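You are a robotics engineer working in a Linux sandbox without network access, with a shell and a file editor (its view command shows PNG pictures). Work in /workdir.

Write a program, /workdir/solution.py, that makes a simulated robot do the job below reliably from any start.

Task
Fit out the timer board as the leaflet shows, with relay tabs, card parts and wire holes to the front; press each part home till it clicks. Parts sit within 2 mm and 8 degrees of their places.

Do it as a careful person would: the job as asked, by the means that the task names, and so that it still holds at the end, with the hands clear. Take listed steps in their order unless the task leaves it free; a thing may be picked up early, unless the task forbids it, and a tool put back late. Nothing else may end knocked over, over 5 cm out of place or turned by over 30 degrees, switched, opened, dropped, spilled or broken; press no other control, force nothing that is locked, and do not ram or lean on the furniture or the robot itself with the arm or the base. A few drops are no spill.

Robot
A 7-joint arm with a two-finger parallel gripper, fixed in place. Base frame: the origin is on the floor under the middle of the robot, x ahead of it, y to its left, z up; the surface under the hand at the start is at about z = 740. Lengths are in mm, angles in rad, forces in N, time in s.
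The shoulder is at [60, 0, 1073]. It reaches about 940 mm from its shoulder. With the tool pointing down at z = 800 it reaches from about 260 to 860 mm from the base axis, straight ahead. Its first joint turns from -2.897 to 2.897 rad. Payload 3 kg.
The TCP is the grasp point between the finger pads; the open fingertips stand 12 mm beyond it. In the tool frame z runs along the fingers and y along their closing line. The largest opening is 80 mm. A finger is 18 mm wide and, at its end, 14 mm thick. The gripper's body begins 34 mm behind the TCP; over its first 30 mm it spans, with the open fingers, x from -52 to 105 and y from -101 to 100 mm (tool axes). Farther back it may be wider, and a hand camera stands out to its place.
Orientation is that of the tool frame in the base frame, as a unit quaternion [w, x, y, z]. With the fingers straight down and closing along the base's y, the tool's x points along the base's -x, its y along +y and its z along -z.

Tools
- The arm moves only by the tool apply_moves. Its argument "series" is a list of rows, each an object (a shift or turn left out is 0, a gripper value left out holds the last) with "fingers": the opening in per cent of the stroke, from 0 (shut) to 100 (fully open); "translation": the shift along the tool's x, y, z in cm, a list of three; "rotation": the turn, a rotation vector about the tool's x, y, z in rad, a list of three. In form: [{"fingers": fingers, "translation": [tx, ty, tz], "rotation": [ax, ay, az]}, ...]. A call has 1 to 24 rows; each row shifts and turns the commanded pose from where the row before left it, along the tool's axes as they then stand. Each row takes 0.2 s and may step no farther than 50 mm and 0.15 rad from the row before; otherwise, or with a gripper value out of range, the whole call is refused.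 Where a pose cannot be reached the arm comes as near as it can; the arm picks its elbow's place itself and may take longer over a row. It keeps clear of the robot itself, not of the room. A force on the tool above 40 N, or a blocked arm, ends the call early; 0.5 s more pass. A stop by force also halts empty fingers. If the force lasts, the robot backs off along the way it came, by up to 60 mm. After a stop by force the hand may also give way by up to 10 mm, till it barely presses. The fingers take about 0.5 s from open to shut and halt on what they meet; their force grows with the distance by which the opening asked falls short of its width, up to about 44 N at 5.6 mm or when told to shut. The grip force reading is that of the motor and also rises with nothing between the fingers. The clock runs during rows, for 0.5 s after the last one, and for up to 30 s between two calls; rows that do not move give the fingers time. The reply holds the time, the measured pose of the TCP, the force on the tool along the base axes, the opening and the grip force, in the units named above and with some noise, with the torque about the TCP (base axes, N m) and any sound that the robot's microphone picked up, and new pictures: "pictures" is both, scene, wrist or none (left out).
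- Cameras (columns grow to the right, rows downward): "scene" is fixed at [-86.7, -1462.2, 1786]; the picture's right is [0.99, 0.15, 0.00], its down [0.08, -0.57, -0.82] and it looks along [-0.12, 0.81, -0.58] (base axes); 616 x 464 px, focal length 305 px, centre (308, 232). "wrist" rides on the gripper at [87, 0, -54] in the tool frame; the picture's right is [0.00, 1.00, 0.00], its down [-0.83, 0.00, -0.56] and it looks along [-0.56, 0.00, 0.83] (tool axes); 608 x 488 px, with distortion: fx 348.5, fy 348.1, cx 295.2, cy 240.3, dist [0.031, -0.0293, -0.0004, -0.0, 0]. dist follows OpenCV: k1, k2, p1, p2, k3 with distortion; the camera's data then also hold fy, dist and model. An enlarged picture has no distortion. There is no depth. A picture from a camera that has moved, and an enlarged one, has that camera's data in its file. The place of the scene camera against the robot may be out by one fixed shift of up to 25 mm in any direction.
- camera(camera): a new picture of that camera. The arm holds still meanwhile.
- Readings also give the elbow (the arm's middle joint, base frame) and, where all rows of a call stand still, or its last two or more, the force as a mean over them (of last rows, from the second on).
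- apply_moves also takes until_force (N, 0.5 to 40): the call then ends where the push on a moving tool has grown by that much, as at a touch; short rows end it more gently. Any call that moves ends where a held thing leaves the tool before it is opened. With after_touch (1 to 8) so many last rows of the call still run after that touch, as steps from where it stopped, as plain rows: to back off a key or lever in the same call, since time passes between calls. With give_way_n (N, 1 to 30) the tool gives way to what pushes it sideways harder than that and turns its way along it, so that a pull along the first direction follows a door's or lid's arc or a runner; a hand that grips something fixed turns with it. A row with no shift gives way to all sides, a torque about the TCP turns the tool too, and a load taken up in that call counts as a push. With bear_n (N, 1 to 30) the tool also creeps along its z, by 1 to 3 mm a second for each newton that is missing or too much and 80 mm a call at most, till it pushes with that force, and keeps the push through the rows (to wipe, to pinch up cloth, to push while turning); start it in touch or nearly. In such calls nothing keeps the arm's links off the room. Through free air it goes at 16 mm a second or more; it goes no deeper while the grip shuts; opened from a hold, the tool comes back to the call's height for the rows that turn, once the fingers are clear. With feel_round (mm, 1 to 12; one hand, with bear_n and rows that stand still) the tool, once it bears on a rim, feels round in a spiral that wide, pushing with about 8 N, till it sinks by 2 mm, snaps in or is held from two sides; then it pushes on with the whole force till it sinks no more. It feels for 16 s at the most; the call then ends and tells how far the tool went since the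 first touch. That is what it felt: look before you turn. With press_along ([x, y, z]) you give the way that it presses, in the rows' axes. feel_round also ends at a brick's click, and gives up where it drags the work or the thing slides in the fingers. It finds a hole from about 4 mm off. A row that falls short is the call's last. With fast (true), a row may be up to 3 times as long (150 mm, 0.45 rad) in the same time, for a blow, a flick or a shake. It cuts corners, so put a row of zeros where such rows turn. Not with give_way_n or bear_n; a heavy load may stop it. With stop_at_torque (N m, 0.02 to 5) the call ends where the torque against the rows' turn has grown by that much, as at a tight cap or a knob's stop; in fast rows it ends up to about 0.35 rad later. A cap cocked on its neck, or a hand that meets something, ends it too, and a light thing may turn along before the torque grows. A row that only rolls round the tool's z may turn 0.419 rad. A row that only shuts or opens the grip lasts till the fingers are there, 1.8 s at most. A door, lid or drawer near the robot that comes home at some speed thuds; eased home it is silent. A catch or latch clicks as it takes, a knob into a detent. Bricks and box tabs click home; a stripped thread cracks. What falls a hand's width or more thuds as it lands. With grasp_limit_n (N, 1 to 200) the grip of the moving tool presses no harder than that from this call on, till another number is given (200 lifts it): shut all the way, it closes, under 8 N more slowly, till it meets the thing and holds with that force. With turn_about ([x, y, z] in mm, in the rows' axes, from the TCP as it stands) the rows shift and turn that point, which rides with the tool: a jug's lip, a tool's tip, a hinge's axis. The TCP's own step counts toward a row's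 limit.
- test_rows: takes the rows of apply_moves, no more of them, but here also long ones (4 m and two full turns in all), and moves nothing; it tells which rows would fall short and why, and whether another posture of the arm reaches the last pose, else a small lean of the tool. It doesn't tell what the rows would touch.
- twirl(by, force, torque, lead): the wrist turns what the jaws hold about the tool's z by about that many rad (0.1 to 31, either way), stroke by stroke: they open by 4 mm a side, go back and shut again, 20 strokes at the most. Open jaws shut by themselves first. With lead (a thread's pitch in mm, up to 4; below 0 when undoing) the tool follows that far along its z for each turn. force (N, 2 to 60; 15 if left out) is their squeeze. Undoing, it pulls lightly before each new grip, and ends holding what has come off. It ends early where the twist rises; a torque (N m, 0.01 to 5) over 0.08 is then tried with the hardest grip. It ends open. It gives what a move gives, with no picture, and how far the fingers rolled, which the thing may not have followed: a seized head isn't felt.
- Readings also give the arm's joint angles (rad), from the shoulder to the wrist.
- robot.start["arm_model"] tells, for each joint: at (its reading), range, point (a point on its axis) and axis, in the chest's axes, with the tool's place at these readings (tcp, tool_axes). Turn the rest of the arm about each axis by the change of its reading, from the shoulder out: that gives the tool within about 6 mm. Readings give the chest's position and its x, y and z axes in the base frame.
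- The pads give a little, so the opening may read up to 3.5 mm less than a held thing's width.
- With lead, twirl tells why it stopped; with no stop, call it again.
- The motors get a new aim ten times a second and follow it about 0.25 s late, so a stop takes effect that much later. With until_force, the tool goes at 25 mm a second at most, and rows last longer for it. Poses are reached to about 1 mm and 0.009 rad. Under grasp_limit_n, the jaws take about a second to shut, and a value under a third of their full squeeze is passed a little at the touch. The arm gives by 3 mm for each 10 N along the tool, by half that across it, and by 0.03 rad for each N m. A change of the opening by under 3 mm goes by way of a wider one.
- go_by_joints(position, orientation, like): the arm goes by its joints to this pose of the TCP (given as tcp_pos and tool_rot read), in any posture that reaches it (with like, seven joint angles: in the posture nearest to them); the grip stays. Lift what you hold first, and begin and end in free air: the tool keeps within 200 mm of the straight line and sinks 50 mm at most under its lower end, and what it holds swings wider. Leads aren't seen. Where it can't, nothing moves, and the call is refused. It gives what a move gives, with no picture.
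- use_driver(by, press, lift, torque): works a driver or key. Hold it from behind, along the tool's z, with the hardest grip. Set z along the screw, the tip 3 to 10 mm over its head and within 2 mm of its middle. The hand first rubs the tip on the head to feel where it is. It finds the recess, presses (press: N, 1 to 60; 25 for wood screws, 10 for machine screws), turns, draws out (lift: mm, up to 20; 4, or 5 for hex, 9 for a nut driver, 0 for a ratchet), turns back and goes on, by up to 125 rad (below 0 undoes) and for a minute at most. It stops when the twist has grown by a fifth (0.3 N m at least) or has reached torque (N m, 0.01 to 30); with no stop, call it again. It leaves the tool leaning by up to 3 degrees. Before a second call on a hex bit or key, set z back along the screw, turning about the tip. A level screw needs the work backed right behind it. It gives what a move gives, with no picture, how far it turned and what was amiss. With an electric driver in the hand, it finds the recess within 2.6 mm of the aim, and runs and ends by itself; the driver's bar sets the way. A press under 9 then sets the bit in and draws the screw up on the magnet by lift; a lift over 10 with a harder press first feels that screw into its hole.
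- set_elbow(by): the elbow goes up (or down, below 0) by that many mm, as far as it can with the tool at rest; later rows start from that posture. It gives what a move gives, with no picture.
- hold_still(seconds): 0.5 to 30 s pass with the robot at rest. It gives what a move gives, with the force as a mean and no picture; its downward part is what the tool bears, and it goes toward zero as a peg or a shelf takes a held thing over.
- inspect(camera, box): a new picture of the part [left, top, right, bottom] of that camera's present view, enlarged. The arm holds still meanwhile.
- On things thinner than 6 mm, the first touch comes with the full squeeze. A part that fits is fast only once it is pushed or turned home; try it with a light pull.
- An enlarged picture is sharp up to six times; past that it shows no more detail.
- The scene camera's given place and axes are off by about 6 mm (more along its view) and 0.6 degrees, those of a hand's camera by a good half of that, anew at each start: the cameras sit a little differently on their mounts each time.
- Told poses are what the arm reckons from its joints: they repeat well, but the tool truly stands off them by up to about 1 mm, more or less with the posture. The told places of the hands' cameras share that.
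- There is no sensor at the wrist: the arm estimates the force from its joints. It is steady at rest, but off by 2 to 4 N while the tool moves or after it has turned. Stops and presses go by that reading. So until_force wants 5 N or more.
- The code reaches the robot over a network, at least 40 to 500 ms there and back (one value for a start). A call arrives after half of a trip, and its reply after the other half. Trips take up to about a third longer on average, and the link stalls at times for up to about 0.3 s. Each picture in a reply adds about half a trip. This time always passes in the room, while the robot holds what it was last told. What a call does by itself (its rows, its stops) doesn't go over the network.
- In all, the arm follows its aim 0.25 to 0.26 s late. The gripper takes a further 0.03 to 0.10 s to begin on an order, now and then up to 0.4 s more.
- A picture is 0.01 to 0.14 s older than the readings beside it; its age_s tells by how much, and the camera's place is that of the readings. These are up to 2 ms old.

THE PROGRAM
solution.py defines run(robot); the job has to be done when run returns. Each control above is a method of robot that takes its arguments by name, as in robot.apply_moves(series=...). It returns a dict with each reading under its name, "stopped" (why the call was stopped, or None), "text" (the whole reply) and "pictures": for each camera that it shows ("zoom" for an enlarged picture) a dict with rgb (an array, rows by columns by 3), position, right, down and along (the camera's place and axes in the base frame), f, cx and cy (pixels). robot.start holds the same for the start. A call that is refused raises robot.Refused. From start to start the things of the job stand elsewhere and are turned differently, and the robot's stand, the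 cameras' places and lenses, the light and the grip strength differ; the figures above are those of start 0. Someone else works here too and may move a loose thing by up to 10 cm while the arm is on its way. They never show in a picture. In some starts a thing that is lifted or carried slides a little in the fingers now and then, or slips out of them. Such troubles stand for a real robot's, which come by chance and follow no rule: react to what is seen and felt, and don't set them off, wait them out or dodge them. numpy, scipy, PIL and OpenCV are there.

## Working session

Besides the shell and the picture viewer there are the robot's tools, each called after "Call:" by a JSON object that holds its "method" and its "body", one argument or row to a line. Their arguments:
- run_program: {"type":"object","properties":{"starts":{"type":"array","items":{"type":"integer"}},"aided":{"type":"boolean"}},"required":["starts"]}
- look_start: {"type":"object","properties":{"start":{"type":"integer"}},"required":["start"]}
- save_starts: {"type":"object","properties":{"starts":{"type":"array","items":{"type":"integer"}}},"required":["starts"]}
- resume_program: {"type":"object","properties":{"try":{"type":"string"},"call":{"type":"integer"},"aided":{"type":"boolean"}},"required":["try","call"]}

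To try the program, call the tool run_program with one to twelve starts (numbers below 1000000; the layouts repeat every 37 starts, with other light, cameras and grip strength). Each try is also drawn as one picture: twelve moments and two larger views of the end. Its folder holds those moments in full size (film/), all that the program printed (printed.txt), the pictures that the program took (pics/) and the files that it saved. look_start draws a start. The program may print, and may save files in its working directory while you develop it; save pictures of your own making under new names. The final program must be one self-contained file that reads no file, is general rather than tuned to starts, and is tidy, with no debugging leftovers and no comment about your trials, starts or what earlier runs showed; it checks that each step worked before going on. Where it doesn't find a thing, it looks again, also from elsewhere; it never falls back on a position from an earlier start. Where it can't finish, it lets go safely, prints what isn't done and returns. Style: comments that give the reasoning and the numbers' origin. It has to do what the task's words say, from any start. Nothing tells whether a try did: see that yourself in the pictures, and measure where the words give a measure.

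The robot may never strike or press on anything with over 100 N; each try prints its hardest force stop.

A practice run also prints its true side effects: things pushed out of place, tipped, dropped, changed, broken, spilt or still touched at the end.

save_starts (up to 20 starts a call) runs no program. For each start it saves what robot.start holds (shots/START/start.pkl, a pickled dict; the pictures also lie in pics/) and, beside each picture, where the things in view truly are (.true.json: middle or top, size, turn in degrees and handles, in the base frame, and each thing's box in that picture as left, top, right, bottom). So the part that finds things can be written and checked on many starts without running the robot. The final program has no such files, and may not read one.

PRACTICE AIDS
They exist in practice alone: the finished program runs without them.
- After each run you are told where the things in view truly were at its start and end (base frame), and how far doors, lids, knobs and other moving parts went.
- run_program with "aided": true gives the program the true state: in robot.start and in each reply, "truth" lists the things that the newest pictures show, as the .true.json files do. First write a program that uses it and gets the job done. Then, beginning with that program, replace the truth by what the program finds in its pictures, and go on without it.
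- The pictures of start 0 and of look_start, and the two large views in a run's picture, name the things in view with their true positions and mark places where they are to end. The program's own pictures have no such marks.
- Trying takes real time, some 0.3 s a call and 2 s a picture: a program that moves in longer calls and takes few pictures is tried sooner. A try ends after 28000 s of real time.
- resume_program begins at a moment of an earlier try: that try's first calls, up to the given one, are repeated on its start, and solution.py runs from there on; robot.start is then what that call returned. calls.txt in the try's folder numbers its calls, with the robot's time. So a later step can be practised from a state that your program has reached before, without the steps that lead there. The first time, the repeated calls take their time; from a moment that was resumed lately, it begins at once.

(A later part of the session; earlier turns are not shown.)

```bash
cd /workdir && cat src/10_geometry.py src/20_models.py
```

```text
import functools
import itertools
import operator

import cv2
import numpy as np
from scipy.optimize import least_squares
from scipy.spatial import ConvexHull
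from scipy.spatial.transform import Rotation

# ---------------------------------------------------------------------------------------------
# Geometry. Poses are 4 x 4 matrices, lengths are in mm and angles in rad.
# ---------------------------------------------------------------------------------------------
X, Y, Z = np.eye(3)
inv = np.linalg.inv
norm = np.linalg.norm
first = operator.itemgetter(0)


def turn(vector):
    """The rotation matrix of a rotation vector."""
    return cv2.Rodrigues(np.array(vector, float))[0]


def turn_vector(matrix):
    return Rotation.from_matrix(matrix[:3, :3]).as_rotvec()


def pose(position=(0, 0, 0), rotation=np.eye(3)):
    matrix = np.eye(4)
    matrix[:3, :3], matrix[:3, 3] = rotation, position
    return matrix


def carry(frame, points):
    """Points given in `frame`, in the frame that `frame` itself is given in."""
    return np.asarray(points, float) @ frame[:3, :3].T + frame[:3, 3]


def shifted(frame, by):
    return pose(by) @ frame


def turned_about(point, vector):
    """The motion that turns by a rotation vector about a point."""
    return pose(point, turn(vector)) @ pose(-np.asarray(point, float))


def wrap(angle):
    return (angle + np.pi) % (2 * np.pi) - np.pi


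def angle_between(a, b):
    return np.arctan2(norm(np.cross(a, b)), np.dot(a, b))


def swing(a, b):
    """The shortest rotation vector that takes direction a to direction b."""
    axis = np.cross(a, b)
    return axis / max(norm(axis), 1e-12) * angle_between(a, b)


class Solid:
    """A convex piece of a thing, or a flat mark on it (then it has a `facing`).

    `tone` tells how it stands out from what lies around it in a picture (None: not reliably).
    """

    def __init__(self, corners, tone=None, facing=None, opaque=True):
        self.corners, self.tone, self.facing = np.array(corners, float), tone, facing
        self.opaque = opaque and facing is None
        if self.opaque:
            self.planes = np.unique(ConvexHull(self.corners).equations.round(6) + 0.0, axis=0)

    def moved(self, frame):
        """A copy in another frame."""
        copy = Solid(carry(frame, self.corners), self.tone, opaque=False)
        copy.opaque = self.opaque
        if self.facing is not None:
            copy.facing = frame[:3, :3] @ self.facing
        if self.opaque:
            copy.planes = self.planes @ inv(frame)
        return copy

    def entry(self, eye, points):
        """Where the rays from eye (0) through points (1) enter the piece; inf where they miss."""
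        height = self.planes[:, :3] @ eye + self.planes[:, 3]
        rate = (points - eye) @ self.planes[:, :3].T
        at = -height / np.where(abs(rate) < 1e-9, 1e-9, rate)
        enter = np.where(rate < 0, at, 0).max(1)
        leave = np.where(rate >= 0, at, np.inf).min(1)
        return np.where(enter < leave, enter, np.inf)


def oblong(x, y, width, depth, radius=0.0):
    """The outline of a rectangle with rounded corners."""
    angles = np.linspace(0, np.pi / 2, 4) if radius else np.zeros(1)
    return np.array([(x + sx * (width / 2 - radius + radius * np.cos(a)),
                      y + sy * (depth / 2 - radius + radius * np.sin(a)))
                     for sx in (-1, 1) for sy in (-1, 1) for a in angles])


def circle(x, y, diameter):
    angles = np.arange(24) * np.pi / 12
    return np.c_[x + diameter / 2 * np.cos(angles), y + diameter / 2 * np.sin(angles)]


def at_height(outline, z):
    return np.c_[outline, np.full(len(outline), z)]


def box(x, y, width, depth, foot, top, tone=None, radius=0.0, bevel=0.0):
    rings = [at_height(oblong(x, y, width, depth, radius), z) for z in (foot, top - bevel)]
    if bevel:
        inner = oblong(x, y, width - 2 * bevel, depth - 2 * bevel, max(radius - bevel, 0))
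        rings.append(at_height(inner, top))
    return Solid(np.vstack(rings), tone)


def turned_piece(profile, tone=None):
    """A round piece about an upright axis, from (z, diameter) pairs."""
    return Solid(np.vstack([at_height(circle(0, 0, d), z) for z, d in profile]), tone)


def top_mark(outline, z, tone):
    return Solid(at_height(outline, z), tone, facing=Z)


def front_mark(outline, y, tone):
    return Solid(at_height(outline, y)[:, [0, 2, 1]], tone, facing=-Y)


def moved(solids, frame):
    return [solid.moved(frame) for solid in solids]


def corners_of(solids):
    return np.vstack([solid.corners for solid in solids])


class Obstacles:
    """Many solids, stacked so that the distance to the nearest one is quick to find."""

    def __init__(self, solids):
        self.solids = [solid for solid in solids if solid.opaque]
        self.planes = np.vstack([solid.planes for solid in self.solids])
        self.corners = corners_of(self.solids)
        self.first_plane = np.cumsum([0] + [len(solid.planes) for solid in self.solids[:-1]])
        self.first_corner = np.cumsum([0] + [len(solid.corners) for solid in self.solids[:-1]])

    def room(self, points):
        """How far each point is from the nearest obstacle, at least."""
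        heights = np.asarray(points) @ self.planes[:, :3].T + self.planes[:, 3]
        return np.maximum.reduceat(heights, self.first_plane, axis=1).min(1)

    def clearance(self, solids, frame, shifts=(0, 0, 0)):
        """How far solids, given in `frame`, are from the nearest obstacle at least, for each shift.

        Two convex pieces are at least as far apart as one of them is outside a face of the other.
        """
        corners, planes, least = carry(inv(frame), self.corners), self.planes @ frame, np.inf
        heights = shifts @ planes[:, :3].T + planes[:, 3]
        for solid in solids:
            if solid.opaque:
                normals = solid.planes[:, :3].T
                theirs = (solid.corners @ planes[:, :3].T).min(0) + heights
                own = (np.minimum.reduceat(corners @ normals, self.first_corner)
                       + (solid.planes[:, 3] - shifts @ normals)[..., None, :])
                gaps = np.maximum(np.maximum.reduceat(theirs, self.first_plane, axis=-1), own.max(-1))
                least = np.minimum(least, gaps.min(-1))
        return least

    def near(self, point, radius):
        return Obstacles([solid for solid in self.solids if np.max(solid.planes @ np.r_[point, 1]) < radius])

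    def hide(self, eye, point):
        """Whether something stands in the last 100 mm of a line of sight."""
        steps = np.arange(3, 100, 1.5)[:, None]
        return self.room(point + steps * (eye - point) / norm(eye - point)).min() < 0.5


# ---------------------------------------------------------------------------------------------
# Shapes of the kit and the hand, measured from calibrated close-up pictures and by touch.
# The board's frame: origin on the bench under its middle, x to the right, y to the back, z up.
# A part's frame: origin in the middle of its foot, z up, its front towards -y.
# ---------------------------------------------------------------------------------------------
BOARD_TOP, RIM = 20, 28                 # heights of the board's face and of its sockets' rims
SINK_AT = (70, 42)
CARD_SLOTS = ((-76, 54), (-8, 54))
FUSE_CLIPS = ((70, -14), (70, -50))
RELAY_SOCKETS = ((-88, 0), (-50, 0), (-12, 0))
BLOCK_SOCKETS = ((-90, -54), (-54, -54), (-8, -54))
POLE = 7.62                             # pitch of a terminal block's poles

# The rack and the tray are screwed down beside the board. Their nests: where a part's foot rests.
RACK_X, TRAY_X = -235, 232
CARD_NESTS = [(RACK_X, y, 5.4) for y in (-3.5, 46.5)]
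FUSE_NESTS = [(TRAY_X, y, 10.9) for y in (11.5, 49.5)]
PIN_NESTS = [(RACK_X + dx, -65.1, 7.2) for dx in (-22, 22)]
BENCH_LEFT, BENCH_RIGHT, BENCH_FRONT = -405, 400, -200


def board_solids():
    x, y = SINK_AT
    solids = [box(0, 0, 230, 150, BOARD_TOP - 1.6, BOARD_TOP, "green", radius=3)]
    solids += [box(*slot, 51.5, 9, BOARD_TOP, 29, "light") for slot in CARD_SLOTS]
    solids += [box(*socket, 23.5, 29.6, BOARD_TOP, RIM, "dark") for socket in RELAY_SOCKETS]
    for poles, socket in enumerate(BLOCK_SOCKETS, 2):
        size = (poles * POLE + 2.3, 12.3)
        solids += [box(*socket, *size, BOARD_TOP, RIM), top_mark(oblong(*socket, *size), RIM, "light")]
    solids += [top_mark(oblong(x, y, 26, 18, 4.5), RIM + 0.3, "light"), box(x, y, 40, 30, BOARD_TOP, RIM)]
    for side in (-1, 1):                # the heat sink's posts and frame, and the fuse clips
        solids += [top_mark(oblong(x + 30 * side, y, 14, 14, 2), RIM + 0.1, "light"),
                   top_mark(circle(x + 30 * side, y, 4.5), RIM + 0.1, "dark"),
                   box(x + 30 * side, y, 14, 14, BOARD_TOP, RIM),
                   box(x, y + 20 * side, 82, 2, BOARD_TOP, 33),
                   box(x + 40 * side, y, 2, 42, BOARD_TOP, 33)]
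        solids += [box(cx + 15.8 * side, cy, 11.5, 15.5, BOARD_TOP, 31.5) for cx, cy in FUSE_CLIPS]
    solids += [box(24, cy, 8, 8, BOARD_TOP, 30.5, radius=3) for cy in (-6, -30)]       # capacitors
    return solids


BOARD = board_solids()
UNDER_BOARD = box(0, 0, 228, 148, 0, BOARD_TOP - 1.6)
FIXTURES = [box(0, 0, 264, 160, 0, 8), UNDER_BOARD]
FIXTURES += [box(x, -15.5, 100, 180, 0, 5) for x in (RACK_X, TRAY_X)]
FIXTURES += [box(RACK_X, PIN_NESTS[0][1], 70, 22, 5, 18.2)]
FIXTURES += [box(x, y, 52, 10, 5, 13.5) for x, y, _ in CARD_NESTS]
FIXTURES += [box(x + dx, y, 12, 17, 5, 16.5) for dx in (-16, 16) for x, y, _ in FUSE_NESTS]
FIXTURES += [box(TRAY_X + dx, y, width, 13, 5, 13)                           # empty block nests
             for dx, y, width in ((-23, -36, 19), (21, -36, 26), (0, -80, 34))]
FIXTURES += [box(700, 100, 470, 900, 0, 150)]                                # whatever is on the next table
BENCH = box(0, 100, 1000, 620, -50, 0)

# The leaflet is a 420 mm wide sheet that leans back from its foot edge, where its frame lies.
# It can slide, so the wedge that the hand keeps clear of is 4 mm larger.
LEAFLET = Solid([(x, y + dy, z) for x in (-210, 210) for y, z in ((0, 1.5), (190, 265))
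                 for dy in (0, 3)], "light")
LEAFLET_STAND = Solid([(x, y, z) for x in (-214, 214) for y, z in ((-6, 0), (189, 271), (260, 0))])


class Kind:
    """A kind of thing. `hold` is the piece that is gripped: width, depth, height, and z of its middle.

    `twins` are the motions that leave it looking and fitting the same.
    """

    def __init__(self, name, hue, solids, hold=None, round_about=None, two_way=False):
        self.name, self.hue, self.solids, self.hold = name, hue, solids, hold
        self.round_about = round_about
        self.corners = corners_of([solid for solid in solids if solid.opaque])
        low, high = self.corners.min(0), self.corners.max(0)
        self.middle, self.size = (low + high) / 2, norm(high - low)
        self.twins = [pose(rotation=turn(angle * Z)) for angle in ((0, np.pi) if two_way else (0,))]
        if round_about is not None:
            self.twins = [turned_about(self.middle, angle * round_about) @ twin
                          for angle in np.arange(24) * np.pi / 12 for twin in self.twins]


def relay_kind(hue):
    return Kind(f"{hue} relay", hue, [box(0, 0, 21.5, 28, 8, 40, hue, radius=1.5, bevel=0.8),
                                      box(0, 0, 18, 24, 0, 8),
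                                      Solid(at_height(oblong(0, 0, 18, 24), 0), "dark", facing=-Z),
                                      box(0, -9.3, 12, 6, 40, 41.2, "not " + hue, radius=1.2)],
                (21.5, 28, 22, 29))


def block_kind(name, poles):
    width = poles * POLE
    solids = [box(0, 0, width, 13, 8, 23, "lime", bevel=0.5), box(0, 0, width - 2.2, 7.6, 0.4, 8, "lime")]
    for x in (np.arange(poles) - (poles - 1) / 2) * POLE:
        solids += [top_mark(circle(x, 2, 4.7), 23.2, "not green"),           # screw
                   front_mark(oblong(x, 14.7, 4.5, 6.1), -6.55, "not green")]  # wire hole
    return Kind(f"{name} terminal block", "lime", solids, (width, 13, 15, 15.5))


def card_kind(name, hue, components):
    """`components` holds the (x, width, thickness, foot, top) of the larger ones on its front."""
    solids = [box(0, 0, 56, 1.6, 9.3, 50, hue), box(0, 0, 44, 1.6, 0, 9.3)]
    solids += [box(x, -0.8 - thick / 2, width, thick, foot, top, "not " + hue)
               for x, width, thick, foot, top in components]
    solids += [front_mark(oblong(x, 34.2, 2, 4), -0.85, "not " + hue) for x in range(-20, 21, 8)]
    return Kind(f"{hue} {name} card", hue, solids, (56, 1.6, 16, 42))


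def sink_kind():
    solids = [box(0, 0, 76, 36, 0, 3.8, radius=1.5), top_mark(oblong(0, 0, 76, 36, 1.5), 3.8, "any"),
              box(0, 0, 36, 36, 3.8, 25.9)]
    solids += [top_mark(circle(x, 0, 5.3), 3.8, "dark") for x in (-30, 30)]
    solids += [top_mark(oblong(0, 4.28 * fin, 36, 1.7), 26, "light") for fin in range(-4, 5)]
    return Kind("heat sink", None, solids, (36, 36, 24, 14), two_way=True)


def fuse_kind():
    def ring(x, diameter):
        return at_height(circle(0, 5.15, diameter), x)[:, [2, 0, 1]]
    solids = [Solid(np.vstack([ring(-10, 9.8), ring(10, 9.8)]), "any")]
    for end in (-1, 1):                 # a metal cap with a bevelled end face
        solids += [Solid(np.vstack([ring(10 * end, 10.3), ring(18.3 * end, 10.3), ring(19 * end, 9)]), "any"),
                   Solid(ring(19.05 * end, 9), "any", facing=end * X)]
    return Kind("fuse", None, solids, (38, 9.8, 0, 5.15), round_about=X, two_way=True)


SINK, FUSE = sink_kind(), fuse_kind()
PIN = Kind("push pin", "orange", [turned_piece([(11, 13), (22, 13), (23, 11)], "orange"),
                                  turned_piece([(0, 2), (2.2, 4), (11, 4)], "orange")],
           (13, 13, 10, 17), round_about=Z)
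RED_CARD = card_kind("display", "red", [(0, 36, 5.2, 12.5, 28.4)])
PURPLE_CARD = card_kind("logic", "purple", [(-6, 30, 2.2, 15, 22.6), (19.2, 5, 2.4, 13, 25)])
BLUE_RELAY, YELLOW_RELAY = relay_kind("blue"), relay_kind("yellow")
BLOCKS = [block_kind("short", 2), block_kind("medium", 3), block_kind("long", 4)]
DISH = Kind("dish with a ball", "red",  # not of the kit: it is only found to be kept clear of
            [turned_piece([(24 + 16.3 * np.sin(a), 32.6 * np.cos(a)) for a in np.linspace(-1.4, 1.4, 15)], "red"),
             turned_piece([(0, 72), (19, 72)])], round_about=Z)
KINDS = [SINK, PIN, RED_CARD, PURPLE_CARD, FUSE, BLUE_RELAY, YELLOW_RELAY, *BLOCKS, DISH]

# The leaflet's steps 2 to 7, in order: each part with the place of its foot when it is home.
STEPS = [(SINK, (*SINK_AT, RIM))]
STEPS += [(PIN, (SINK_AT[0] + dx, SINK_AT[1], RIM + 4 - 11)) for dx in (-30, 30)]
STEPS += [(kind, (*slot, BOARD_TOP)) for kind, slot in zip((RED_CARD, PURPLE_CARD), CARD_SLOTS)]
STEPS += [(FUSE, (*clips, 23.3)) for clips in FUSE_CLIPS]
STEPS += [(kind, (*socket, BOARD_TOP))
          for kind, socket in zip((BLUE_RELAY, YELLOW_RELAY, BLUE_RELAY), RELAY_SOCKETS)]
STEPS += [(kind, (*socket, BOARD_TOP)) for kind, socket in zip(BLOCKS, BLOCK_SOCKETS)]

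# The hand, in the tool's frame. The camera's place is from the robot's description; calibration
# finds the rest. Behind the fingers: the body, a bar on one side, the camera, and the wrist.
CAMERA_ON_TOOL = pose((86.8, 0, -53.6), turn(-0.5972 * Y) @ turn(np.pi / 2 * Z))
HAND = [box(0, 0, 64, 204, -112, -34), box(-26, 0, 52, 92, -112, -44.5),
        Solid([(x, y, z) for y in (-22, 22)
               for x, z in ((30, -48.5), (96, -48.5), (110, -66), (110, -112), (30, -112))]),
        box(0, 0, 112, 112, -280, -112, radius=45)]


@functools.lru_cache(64)
def finger_solids(gap, oversize=0.0):
    """Each finger is a pad, 18 mm wide and 14.7 thick, on a shank that flares outwards."""
    def piece(side, levels):
        return Solid([(x, side * (gap / 2 + y), z) for z, inner, outer, half in levels
                      for y in (inner - oversize, outer + oversize)
                      for x in (-half - oversize, half + oversize)])
    return [piece(side, levels) for side in (-1, 1) for levels in (
        [(12 - oversize, 0, 14.7, 9), (-7, 0, 14.7, 9)],
        [(-5, 3.5, 15.5, 9.2), (-22, 8.5, 26, 11), (-60, 8.5, 26, 11)])]
```

```bash
cd /workdir && cat src/30_vision.py src/40_arm.py
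```

```text
# ---------------------------------------------------------------------------------------------
# Pictures, and fitting the models' outlines to them
# ---------------------------------------------------------------------------------------------
# Each colour's lead over the others, as weights of red, green and blue. Divided by the
# brightness it is the same on lit and shaded faces, and near zero on anything grey.
# "lime" sets the terminal blocks off from the board's bluer green as well.
HUES = {"green": (-1, 1.4, -0.4), "lime": (1.4, 1.3, -2.7), "blue": (-1, 0, 1), "yellow": (0.4, 0.6, -1),
        "orange": (1, -0.3, -0.7), "red": (1, -0.6, -0.4), "purple": (0.45, -1.5, 1.05)}
# The parts' places on the colour wheel, in degrees. Each holds to about 5; the board is at 146.
HUE_ANGLES = {"red": 1, "orange": 22, "yellow": 45, "lime": 126, "blue": 220, "purple": 261}


def tone_of(rgb, tone):
    """How strongly colours show a tone; a clear edge is a step of 0.2 or more."""
    if tone.startswith("not "):
        return -tone_of(rgb, tone[4:])
    bright = rgb.mean(-1)
    if tone in HUES:
        return rgb @ np.float32(HUES[tone]) / (bright + 25) / 2
    return np.log(bright + 25) * (-1 if tone == "dark" else 1)


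class Camera:
    """What calibration adds to the told data of the wrist camera, and its colour cast."""

    def __init__(self):
        self.mount, self.lens, self.gains = np.eye(4), 1.0, np.ones(3, np.float32)


class Shot:
    """One undistorted wrist picture. `frame` is the camera's pose: x right, y down, z ahead."""

    def __init__(self, picture, camera, tool, gap):
        self.camera, self.tool, self.gap = camera, tool, gap
        self.raw, self.told_f = picture["rgb"], picture["f"]
        self.centre = np.array([picture["cx"], picture["cy"]])
        if "dist" in picture:
            lens = np.array([[self.told_f, 0, self.centre[0]],
                             [0, picture["fy"], self.centre[1]], [0, 0, 1]])
            square = lens.copy()
            square[1, 1] = self.told_f
            maps = cv2.initUndistortRectifyMap(lens, np.array(picture["dist"], float), None, square,
                                               self.raw.shape[1::-1], cv2.CV_32FC1)
            self.raw = cv2.remap(self.raw, *maps, cv2.INTER_LINEAR, borderMode=cv2.BORDER_REPLICATE)
        axes = np.stack([picture["right"], picture["down"], picture["along"]], 1)
        self.told = pose(picture["position"], Rotation.from_matrix(axes).as_matrix())
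        self.size = np.array(self.raw.shape[1::-1])

    @property
    def rgb(self):
        return cv2.GaussianBlur(self.raw.astype(np.float32), (0, 0), 0.6) * self.camera.gains

    @property
    def frame(self):
        return self.told @ self.camera.mount

    @property
    def eye(self):
        return self.frame[:3, 3]

    @property
    def f(self):
        return self.told_f * self.camera.lens

    def project(self, points):
        seen = carry(inv(self.frame), points)
        return seen[..., :2] / np.maximum(seen[..., 2:], 5.0) * self.f + self.centre

    def rays(self, pixels):
        flat = (np.asarray(pixels, float) - self.centre) / self.f
        return np.concatenate([flat, np.ones_like(flat[..., :1])], -1) @ self.frame[:3, :3].T

    def on_level(self, pixels, z):
        rays = self.rays(pixels)
        return self.eye + rays * ((z - self.eye[2]) / rays[..., 2:])

    def inside(self, pixels, margin=0):
        return np.all((pixels >= margin) & (pixels <= self.size - 1 - margin), -1)

    def scale(self, point):
        """Pixels per mm at a point."""
        return self.f / max(carry(inv(self.frame), point)[2], 5.0)

    def fingers(self):
        return moved(finger_solids(round(self.gap, 1), 0.6), self.tool)

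    def cover(self, solids, grow=0):
        """The mask of the pixels that solids cover, grown by some pixels."""
        mask = np.zeros(self.raw.shape[:2], np.uint8)
        for solid in solids:
            hull = cv2.convexHull(np.int32(self.project(solid.corners).clip(-3e4, 3e4) * 8))
            cv2.fillConvexPoly(mask, hull, 1, shift=3)
        if grow:
            mask = cv2.dilate(mask, cv2.getStructuringElement(cv2.MORPH_ELLIPSE, (2 * grow + 1,) * 2))
        return mask > 0


def colour_mask(shot, hue):
    angle, saturation, value = cv2.split(cv2.cvtColor(shot.rgb / 255, cv2.COLOR_RGB2HSV))
    return (abs((angle - HUE_ANGLES[hue] + 180) % 360 - 180) < 10.5) & (saturation > 0.27) & (value > 0.08)


def colour_patches(shot, hue, hidden):
    """The patches of a part's colour outside a mask, each as an array of its pixels."""
    mask = cv2.morphologyEx(np.uint8(colour_mask(shot, hue) & ~hidden), cv2.MORPH_OPEN, np.ones((3, 3)))
    count, labels = cv2.connectedComponents(cv2.morphologyEx(mask, cv2.MORPH_CLOSE, np.ones((5, 5))))
    rows, columns = np.nonzero(labels)
    pixels, labels = np.c_[columns, rows], labels[rows, columns]
    return [pixels[labels == label] for label in range(1, count)]


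def outline_points(shot, solids, blockers, spacing=5):
    """Points on the visible outlines of solids: places, outward picture normals and tones."""
    eye, points, normals, owners = shot.eye, [], [], []
    for number, solid in enumerate(solids):
        if solid.tone is None:
            continue
        if solid.facing is not None and angle_between(solid.facing, eye - solid.corners[0]) > 1.35:
            continue
        flat = shot.project(solid.corners)
        if np.any(flat.max(0) < 0) or np.any(flat.min(0) > shot.size):
            continue
        hull = cv2.convexHull(np.float32(flat), returnPoints=False)[:, 0]
        sides = flat[np.roll(hull, -1)] - flat[hull]
        lengths = norm(sides, axis=1) + 1e-9
        ends = np.cumsum(lengths)
        count = int(np.clip(ends[-1] / spacing, 8, 400))
        along = (np.arange(count) + 0.5) * ends[-1] / count
        side = np.searchsorted(ends, along)
        left = ((ends[side] - along) / lengths[side])[:, None]
        points.append(solid.corners[hull[side]] * left
                      + solid.corners[np.roll(hull, -1)[side]] * (1 - left))
        normals.append(sides[side, ::-1] * (1, -1) / lengths[side, None])
        owners += [number] * count
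    if not points:
        return np.zeros((0, 3)), np.zeros((0, 2)), np.array([], str)
    points, normals, owners = np.vstack(points), np.vstack(normals), np.array(owners)
    tones = np.array([str(solid.tone) for solid in solids])[owners]
    pixels = shot.project(points)
    keep = shot.inside(pixels, 3)
    # Look just past each point: something nearer hides it, and its like behind it leaves no edge.
    beside = points + 0.25 * normals @ shot.frame[:3, :2].T
    nearer = 1 - 0.8 / norm(points - eye, axis=1)
    for number, solid in enumerate(list(solids) + list(blockers)):
        if solid.opaque:
            flat = shot.project(solid.corners)
            test = np.flatnonzero(keep & (owners != number)
                                  & np.all((pixels > flat.min(0) - 4) & (pixels < flat.max(0) + 4), 1))
            entry = solid.entry(eye, beside[test])
            alike = (tones[test] == solid.tone) & (solid.tone != "any")
            keep[test] = (entry > nearer[test]) & ~(alike & np.isfinite(entry))
    return points[keep], normals[keep], tones[keep]


def find_edges(shot, rgb, points, normals, tones, reach):
    """Search `reach` pixels along each normal for the edge: its offset, and how clear it is (0..1)."""
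    steps = np.arange(-np.ceil(reach) - 2, np.ceil(reach) + 2.1, 0.5)
    spots = np.float32(shot.project(points)[:, None] + normals[:, None] * steps[:, None])
    profile = cv2.remap(rgb, spots[..., 0], spots[..., 1], cv2.INTER_LINEAR,
                        borderMode=cv2.BORDER_REPLICATE)
    drop = np.zeros((len(points), len(steps) - 6))
    for tone in set(tones):
        level = tone_of(profile[tones == tone], tone)
        fall = level[:, :-6] - level[:, 6:]
        drop[tones == tone] = abs(fall) if tone == "any" else fall
    # The tone picks the edge, but the plain colour slope places it: that one isn't biased.
    slope = norm(profile[:, 2:-4] - profile[:, 4:-2], axis=2)
    clear = np.clip((drop - 0.03) / 0.17, 0, 1)
    offsets = steps[3:-3]
    peak = np.zeros_like(slope, bool)
    peak[:, 1:-1] = (slope[:, 1:-1] >= slope[:, :-2]) & (slope[:, 1:-1] > slope[:, 2:])
    merit = peak * np.sqrt(drop.clip(0)) * clear * np.exp(-0.5 * (offsets / reach) ** 2)
    best = merit.argmax(1).clip(1, len(offsets) - 2)
    rows = np.arange(len(points))
    before, here, after = (slope[rows, best + k] for k in (-1, 0, 1))
    fine = 0.25 * (after - before) / np.maximum(2 * here - before - after, 1e-3)
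    return offsets[best] + fine.clip(-0.25, 0.25), clear[rows, best] * (merit[rows, best] > 0)


def fit(shots, solids, place, spread, reaches, blockers=(), start=None):
    """Fit a model's outlines to pictures. Returns the parameters and the share of outline found.

    place(parameters, shot) gives the model's pose; `spread` holds each parameter's expected size,
    and `reaches` how far (mm) edges are looked for in each round. The last round only scores.
    """
    spread = np.asarray(spread, float)
    values = np.zeros(len(spread)) if start is None else np.array(start, float)
    pictures = [shot.rgb for shot in shots]
    hiding = [shot.fingers() + list(blockers) for shot in shots]
    for round_number, reach in enumerate(reaches):
        found, hits, total = [], 0.0, 0
        for shot, rgb, hidden_by in zip(shots, pictures, hiding):
            frame = place(values, shot)
            points, normals, tones = outline_points(shot, moved(solids, frame), hidden_by)
            if len(points) < 4:
                continue
            pixels = max(reach * shot.scale(points.mean(0)), 1.2)
            offsets, clear = find_edges(shot, rgb, points, normals, tones, pixels)
            targets = shot.project(points) + normals * offsets[:, None]
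            found.append((shot, carry(inv(frame), points), normals, targets, clear, pixels))
            hits, total = hits + np.sum(clear * (abs(offsets) < pixels)), total + len(points)
        if not found or round_number == len(reaches) - 1:
            return values, hits / max(total, 20)

        def misses(trial):
            """Softened, so that a wrongly picked edge counts little; the spreads as a prior."""
            parts = [trial / spread]
            for shot, points, normals, targets, clear, pixels in found:
                seen = shot.project(carry(place(trial, shot), points))
                miss = np.sum((seen - targets) * normals, 1) / (0.4 * pixels)
                parts.append(0.7 * clear * np.sign(miss) * np.sqrt(np.log1p(miss ** 2)))
            return np.concatenate(parts)

        values = least_squares(misses, values, x_scale=spread, method="lm", xtol=1e-3, ftol=1e-4,
                               max_nfev=8 * (len(values) + 1)).x


def level_view(shot, image, grid, z):
    """An image of a shot as a map of the level z. `grid` is (frame, xs, ys): its cells' places."""
    frame, xs, ys = grid
    points = carry(frame, np.stack(np.broadcast_arrays(xs[None], ys[:, None], z), -1))
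    pixels = np.float32(shot.project(points))
    return cv2.remap(image, pixels[..., 0], pixels[..., 1], cv2.INTER_LINEAR)


def match_outlines(shots, masks, levels, grid, headings, blur=1.0, count=1):
    """Search a whole map for a flat-lying thing by the directions of its edges.

    `levels` maps heights to the thing's outlines there, and `masks` tell which pixels of each shot
    count. Returns the best places as (score, pose); a perfect match scores about 1.
    """
    frame, xs, ys = grid
    cell, fields = xs[1] - xs[0], {}
    for z in levels:
        field, weight = 0, 0
        for shot, mask in zip(shots, masks):
            light = tone_of(shot.rgb, "light")
            finer = shot.scale(carry(frame, (xs.mean(), ys.mean(), z))) * cell
            if finer > 1.5:
                light = cv2.GaussianBlur(light, (0, 0), 0.4 * finer)
            light = level_view(shot, light, grid, z)
            valid = cv2.erode(level_view(shot, np.float32(mask), grid, z), np.ones((3, 3))) > 0.99
            slope = cv2.Sobel(light, -1, 1, 0) + 1j * cv2.Sobel(light, -1, 0, 1)
            # Squaring doubles the angle, so it doesn't matter which side of an edge is brighter.
            field = field + valid * slope ** 2 / (abs(slope) ** 2 + 0.06)
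            weight = weight + valid
        field = field / np.maximum(weight, 1)
        fields[z] = cv2.GaussianBlur(np.float32(np.dstack([field.real, field.imag])), (0, 0), blur)
    radius = int(max(norm(o, axis=1).max() for group in levels.values() for o in group) / cell) + 2
    best, best_heading = np.full((len(ys), len(xs)), -1.0), np.zeros((len(ys), len(xs)))
    for heading in headings:
        score, length = 0, 0
        for z, outlines in levels.items():
            pattern = np.zeros((2 * radius + 1, 2 * radius + 1), complex)
            for outline in outlines:
                ring = outline[cv2.convexHull(np.float32(outline), returnPoints=False)[:, 0]]
                ring = (ring @ (1, 1j)) * np.exp(1j * heading) / cell
                for a, b in zip(ring, np.roll(ring, -1)):
                    pieces = int(abs(b - a)) + 1
                    spots = a + (b - a) * (np.arange(pieces) + 0.5) / pieces + (radius + 0.5) * (1 + 1j)
                    np.add.at(pattern, (spots.imag.astype(int), spots.real.astype(int)),
                              -(b - a) ** 2 / abs(b - a) / pieces)
                    length += abs(b - a)
            for layer, part in enumerate((pattern.real, pattern.imag)):
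                score = score + cv2.filter2D(fields[z][..., layer], -1, np.float32(part),
                                             borderType=cv2.BORDER_CONSTANT)
        better = score / length > best
        best[better], best_heading[better] = (score / length)[better], heading
    places = []
    for _ in range(count):
        row, column = np.unravel_index(best.argmax(), best.shape)
        places.append((best[row, column],
                       frame @ pose((xs[column], ys[row], 0), turn(best_heading[row, column] * Z))))
        best[np.hypot(xs[None] - xs[column], ys[:, None] - ys[row]) < radius * cell] = -1
    return places


def grid_around(frame, width, depth, cell):
    return (frame, np.arange(-width / 2, width / 2 + cell, cell),
            np.arange(-depth / 2, depth / 2 + cell, cell))


def flat_outlines(solids):
    """The top outlines of a model's marked pieces, by height (to the nearest 2 mm or so)."""
    levels = {}
    for solid in solids:
        if solid.tone:
            top = solid.corners[:, 2].max()
            z = next((z for z in levels if abs(z - top) < 2), top)
            levels.setdefault(z, []).append(solid.corners[:, :2])
    return levels


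def heading_of(frame):
    """The direction of a frame's x axis about the vertical."""
    return np.arctan2(frame[1, 0], frame[0, 0])


# ---------------------------------------------------------------------------------------------
# The arm
# ---------------------------------------------------------------------------------------------
TOOL_DOWN = np.diag([-1.0, 1.0, -1.0])
OPEN = 80.0
BENCH_Z = 740.0                         # roughly, from the description; calibration measures it


class Trouble(Exception):
    """A step didn't work; whoever catches this looks again and retries."""


def tool_rotation(heading, pitch=0.0):
    """Fingers down, the camera looking towards `heading`; pitch > 0 turns its gaze downward."""
    return turn(heading * Z) @ TOOL_DOWN @ turn(pitch * Y)


def heading_and_lean(tool):
    """A tool's pose as the turn of its last joint's sense (unwrapped) and a lean from upright."""
    lean = swing(-Z, tool[:3, 2])
    heading = heading_of(turn(-lean) @ tool[:3, :3] @ TOOL_DOWN)
    # The last joint allows -2.08 to 3.65 rad from the arm's own direction: 0.79 is the middle.
    middle = np.arctan2(tool[1, 3], tool[0, 3]) + 0.79
    return middle + wrap(heading - middle), lean


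class Arm:
    """Moves the tool to poses in the base frame and keeps the latest readings."""

    def __init__(self, robot):
        self.robot, self.camera = robot, Camera()
        self.model = robot.start["arm_model"]
        self.chest = np.array(robot.start["chest position"])
        self.range = np.array(self.model["range"])
        self.offset, self.sounds, self.opening = np.zeros(3), "", OPEN
        self.take(robot.start)
        self.aim = self.tool

    def take(self, reply):
        """Note a reply. The tool's pose is kept consistent with the told place of the camera."""
        if "tcp_pos" in reply:
            self.reply, self.gap = reply, reply["finger_gap"]
            w, *vector = reply["tool_rot"]
            self.told = pose(reply["tcp_pos"], Rotation.from_quat([*vector, w]).as_matrix())
        self.sounds += str(reply.get("heard") or "")
        pictures = reply.get("pictures") or {}
        picture = pictures.get("zoom") or pictures.get("wrist")
        if picture:
            self.shot = Shot(picture, self.camera, None, self.gap)
            self.shot.tool = self.shot.told @ inv(CAMERA_ON_TOOL)
            self.offset = self.shot.tool[:3, 3] - self.told[:3, 3]
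            self.told[:3, :3] = self.shot.tool[:3, :3]
        return reply

    @property
    def tool(self):
        return shifted(self.told, self.offset)

    @property
    def force(self):
        return np.array(self.reply.get("mean force", self.reply["force"]), float)

    # -- kinematics

    def forward(self, joints):
        """The tool's pose at some joint angles, and each joint's axis and a point on it."""
        frame, axes, points = pose(self.chest), [], []
        for axis, point, angle in zip(self.model["axis"], self.model["point"], joints - self.model["at"]):
            axes.append(frame[:3, :3] @ axis)
            points.append(carry(frame, point))
            frame = frame @ turned_about(point, angle * np.array(axis))
        tool = frame @ pose(self.model["tcp"], np.transpose(self.model["tool_axes"]))
        return tool, np.array(axes), np.array(points)

    def posture(self, tool):
        """Joint angles for a pose, with the elbow up and clear of all limits; None if there are none."""
        direction = np.arctan2(tool[1, 3], tool[0, 3])
        joints = np.array([direction, 0.4, 0, 2.0, 0, 0.7, direction - heading_and_lean(tool)[0]])
        low, high = self.range.T + np.array([[0.06], [-0.06]])
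        low[3] = 0.62                   # a straighter elbow is too near the end of the arm's reach
        weights, ease = np.array([1, 1, 1, 300, 300, 300]), np.array([1, 1, 0.5, 1, 1, 1, 1])
        for _ in range(25):
            joints = joints.clip(low, high)
            now, axes, points = self.forward(joints)
            miss = weights * np.r_[tool[:3, 3] - now[:3, 3], turn_vector(tool @ inv(now))]
            if norm(miss) < 1:
                return joints if abs(joints[2]) < 1.0 else None
            jacobian = weights[:, None] * np.c_[np.cross(axes, now[:3, 3] - points), axes].T * ease
            step = jacobian.T @ np.linalg.solve(jacobian @ jacobian.T + 100 * np.eye(6), miss)
            joints = joints + step * ease / max(1, abs(step).max() / 0.4)
        return None

    def strain(self, joints):
        """0 in an easy posture; it grows near the joints' limits and with a stretched elbow."""
        margins = np.minimum(joints - self.range[:, 0], self.range[:, 1] - joints)
        return 2.5 * np.sum((0.4 - margins).clip(0)) + 2.5 * max(0.95 - joints[3], 0)

    def forearm(self, joints):
        """Points inside the forearm and the wrist's side housing; neither is over 62 mm from one."""
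        _, axes, points = self.forward(joints)
        return [points[5] + (points[3] - points[5]) * along + axes[5] * aside
                for along in (0, 0.25, 0.5) for aside in (-70, 0, 70)]

    # -- motion

    def follow(self, path, opening=None, rest=0, picture=False, **options):
        """Send a list of poses as rows. Returns why the motion stopped early, or None."""
        if opening is not None:
            self.opening = float(np.clip(opening, 0, OPEN))
        path = list(path) + [path[-1] if len(path) else self.aim] * rest
        while path:
            batch, path, rows = path[:24], path[24:], []
            for before, after in zip([self.aim] + batch, batch):
                step = inv(before) @ after
                rows.append({"translation": (step[:3, 3] / 10).tolist(),
                             "rotation": turn_vector(step).tolist(), "fingers": self.opening / OPEN * 100})
            pictures = "wrist" if picture and not path else "none"
            reply = self.take(self.robot.apply_moves(series=rows, pictures=pictures, **options))
            self.aim = batch[-1]
            if reply["stopped"] or "out of reach" in reply["text"] or "bear_n" in options:
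                self.aim = self.tool
                return reply["stopped"] or ("out of reach" if "out of reach" in reply["text"] else None)
        return None

    @staticmethod
    def line(start, end, step=45.0):
        """Poses from start to end, the last joint turning the way that its range allows."""
        (heading, lean), (end_heading, end_lean) = heading_and_lean(start), heading_and_lean(end)
        shift = end[:3, 3] - start[:3, 3]
        count = int(max(norm(shift) / step, np.hypot(end_heading - heading, norm(end_lean - lean)) / 0.125)) + 1
        return [pose(start[:3, 3] + shift * s,
                     turn(lean + (end_lean - lean) * s) @ tool_rotation(heading + (end_heading - heading) * s))
                for s in np.arange(1, count + 1) / count]

    def go(self, *targets, step=45.0, rest=1, **options):
        """Move freely through some poses; anything that stops the arm on the way is trouble."""
        # Joint friction leaves the tool about 0.5 mm off its aim: meet the reading half way.
        drift = self.tool @ inv(self.aim)
        self.aim = pose((self.aim[:3, 3] + self.tool[:3, 3]) / 2,
                        turn(turn_vector(drift) / 2) @ self.aim[:3, :3])
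        path = []
        for target in targets:
            path += self.line(path[-1] if path else self.aim, target, step)
        stopped = self.follow(path, rest=rest, **options)
        if stopped:
            raise Trouble(f"the arm stopped on its way ({stopped})")

    def shift(self, by, step=45.0, **options):
        """Move by a vector from the present aim. Returns why it stopped early, or None."""
        count = int(norm(by) / step) + 1
        return self.follow([shifted(self.aim, np.array(by) * k / count) for k in range(1, count + 1)],
                           **options)

    def settle(self, target):
        """Go a short way to a pose. The joints stick and slip, so misses are only halved each time."""
        for gain in (1, 0.5, 0.5, 0.5):
            miss, twist = target[:3, 3] - self.tool[:3, 3], turn_vector(target @ inv(self.tool))
            if norm(miss) < 0.45 and norm(twist) < 0.008:
                return
            twist = twist * (0.7 if norm(twist) > 0.006 else 0)
            miss = miss * (gain if norm(miss) > 2 else 0.5)
            self.follow(self.line(self.aim, pose(self.aim[:3, 3] + miss, turn(twist) @ self.aim[:3, :3])))

    # -- pictures

    def look(self):
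        self.take(self.robot.camera(camera="wrist"))
        return self.shot

    def zoom(self, point, span):
        """An enlarged picture, about `span` mm high, round a point."""
        seen = carry(inv(self.tool @ CAMERA_ON_TOOL @ self.camera.mount), point)
        lens = self.robot.start["pictures"]["wrist"]
        size = np.array(lens["rgb"].shape[1::-1])
        half = size / 2 * np.clip(span * lens["f"] / seen[2] / size[1], 1 / 6, 0.95)
        middle = np.clip(seen[:2] / seen[2] * lens["f"] + (lens["cx"], lens["cy"]), half, size - half)
        corners = [int(v) for v in (*(middle - half), *(middle + half))]
        self.take(self.robot.inspect(camera="wrist", box=corners))
        return self.shot


def viewing_pose(point, heading, pitch, distance):
    """The tool pose that has a point in the middle of the picture, at a distance."""
    rotation = tool_rotation(heading, pitch)
    return pose(point - rotation @ carry(CAMERA_ON_TOOL, distance * Z), rotation)
```

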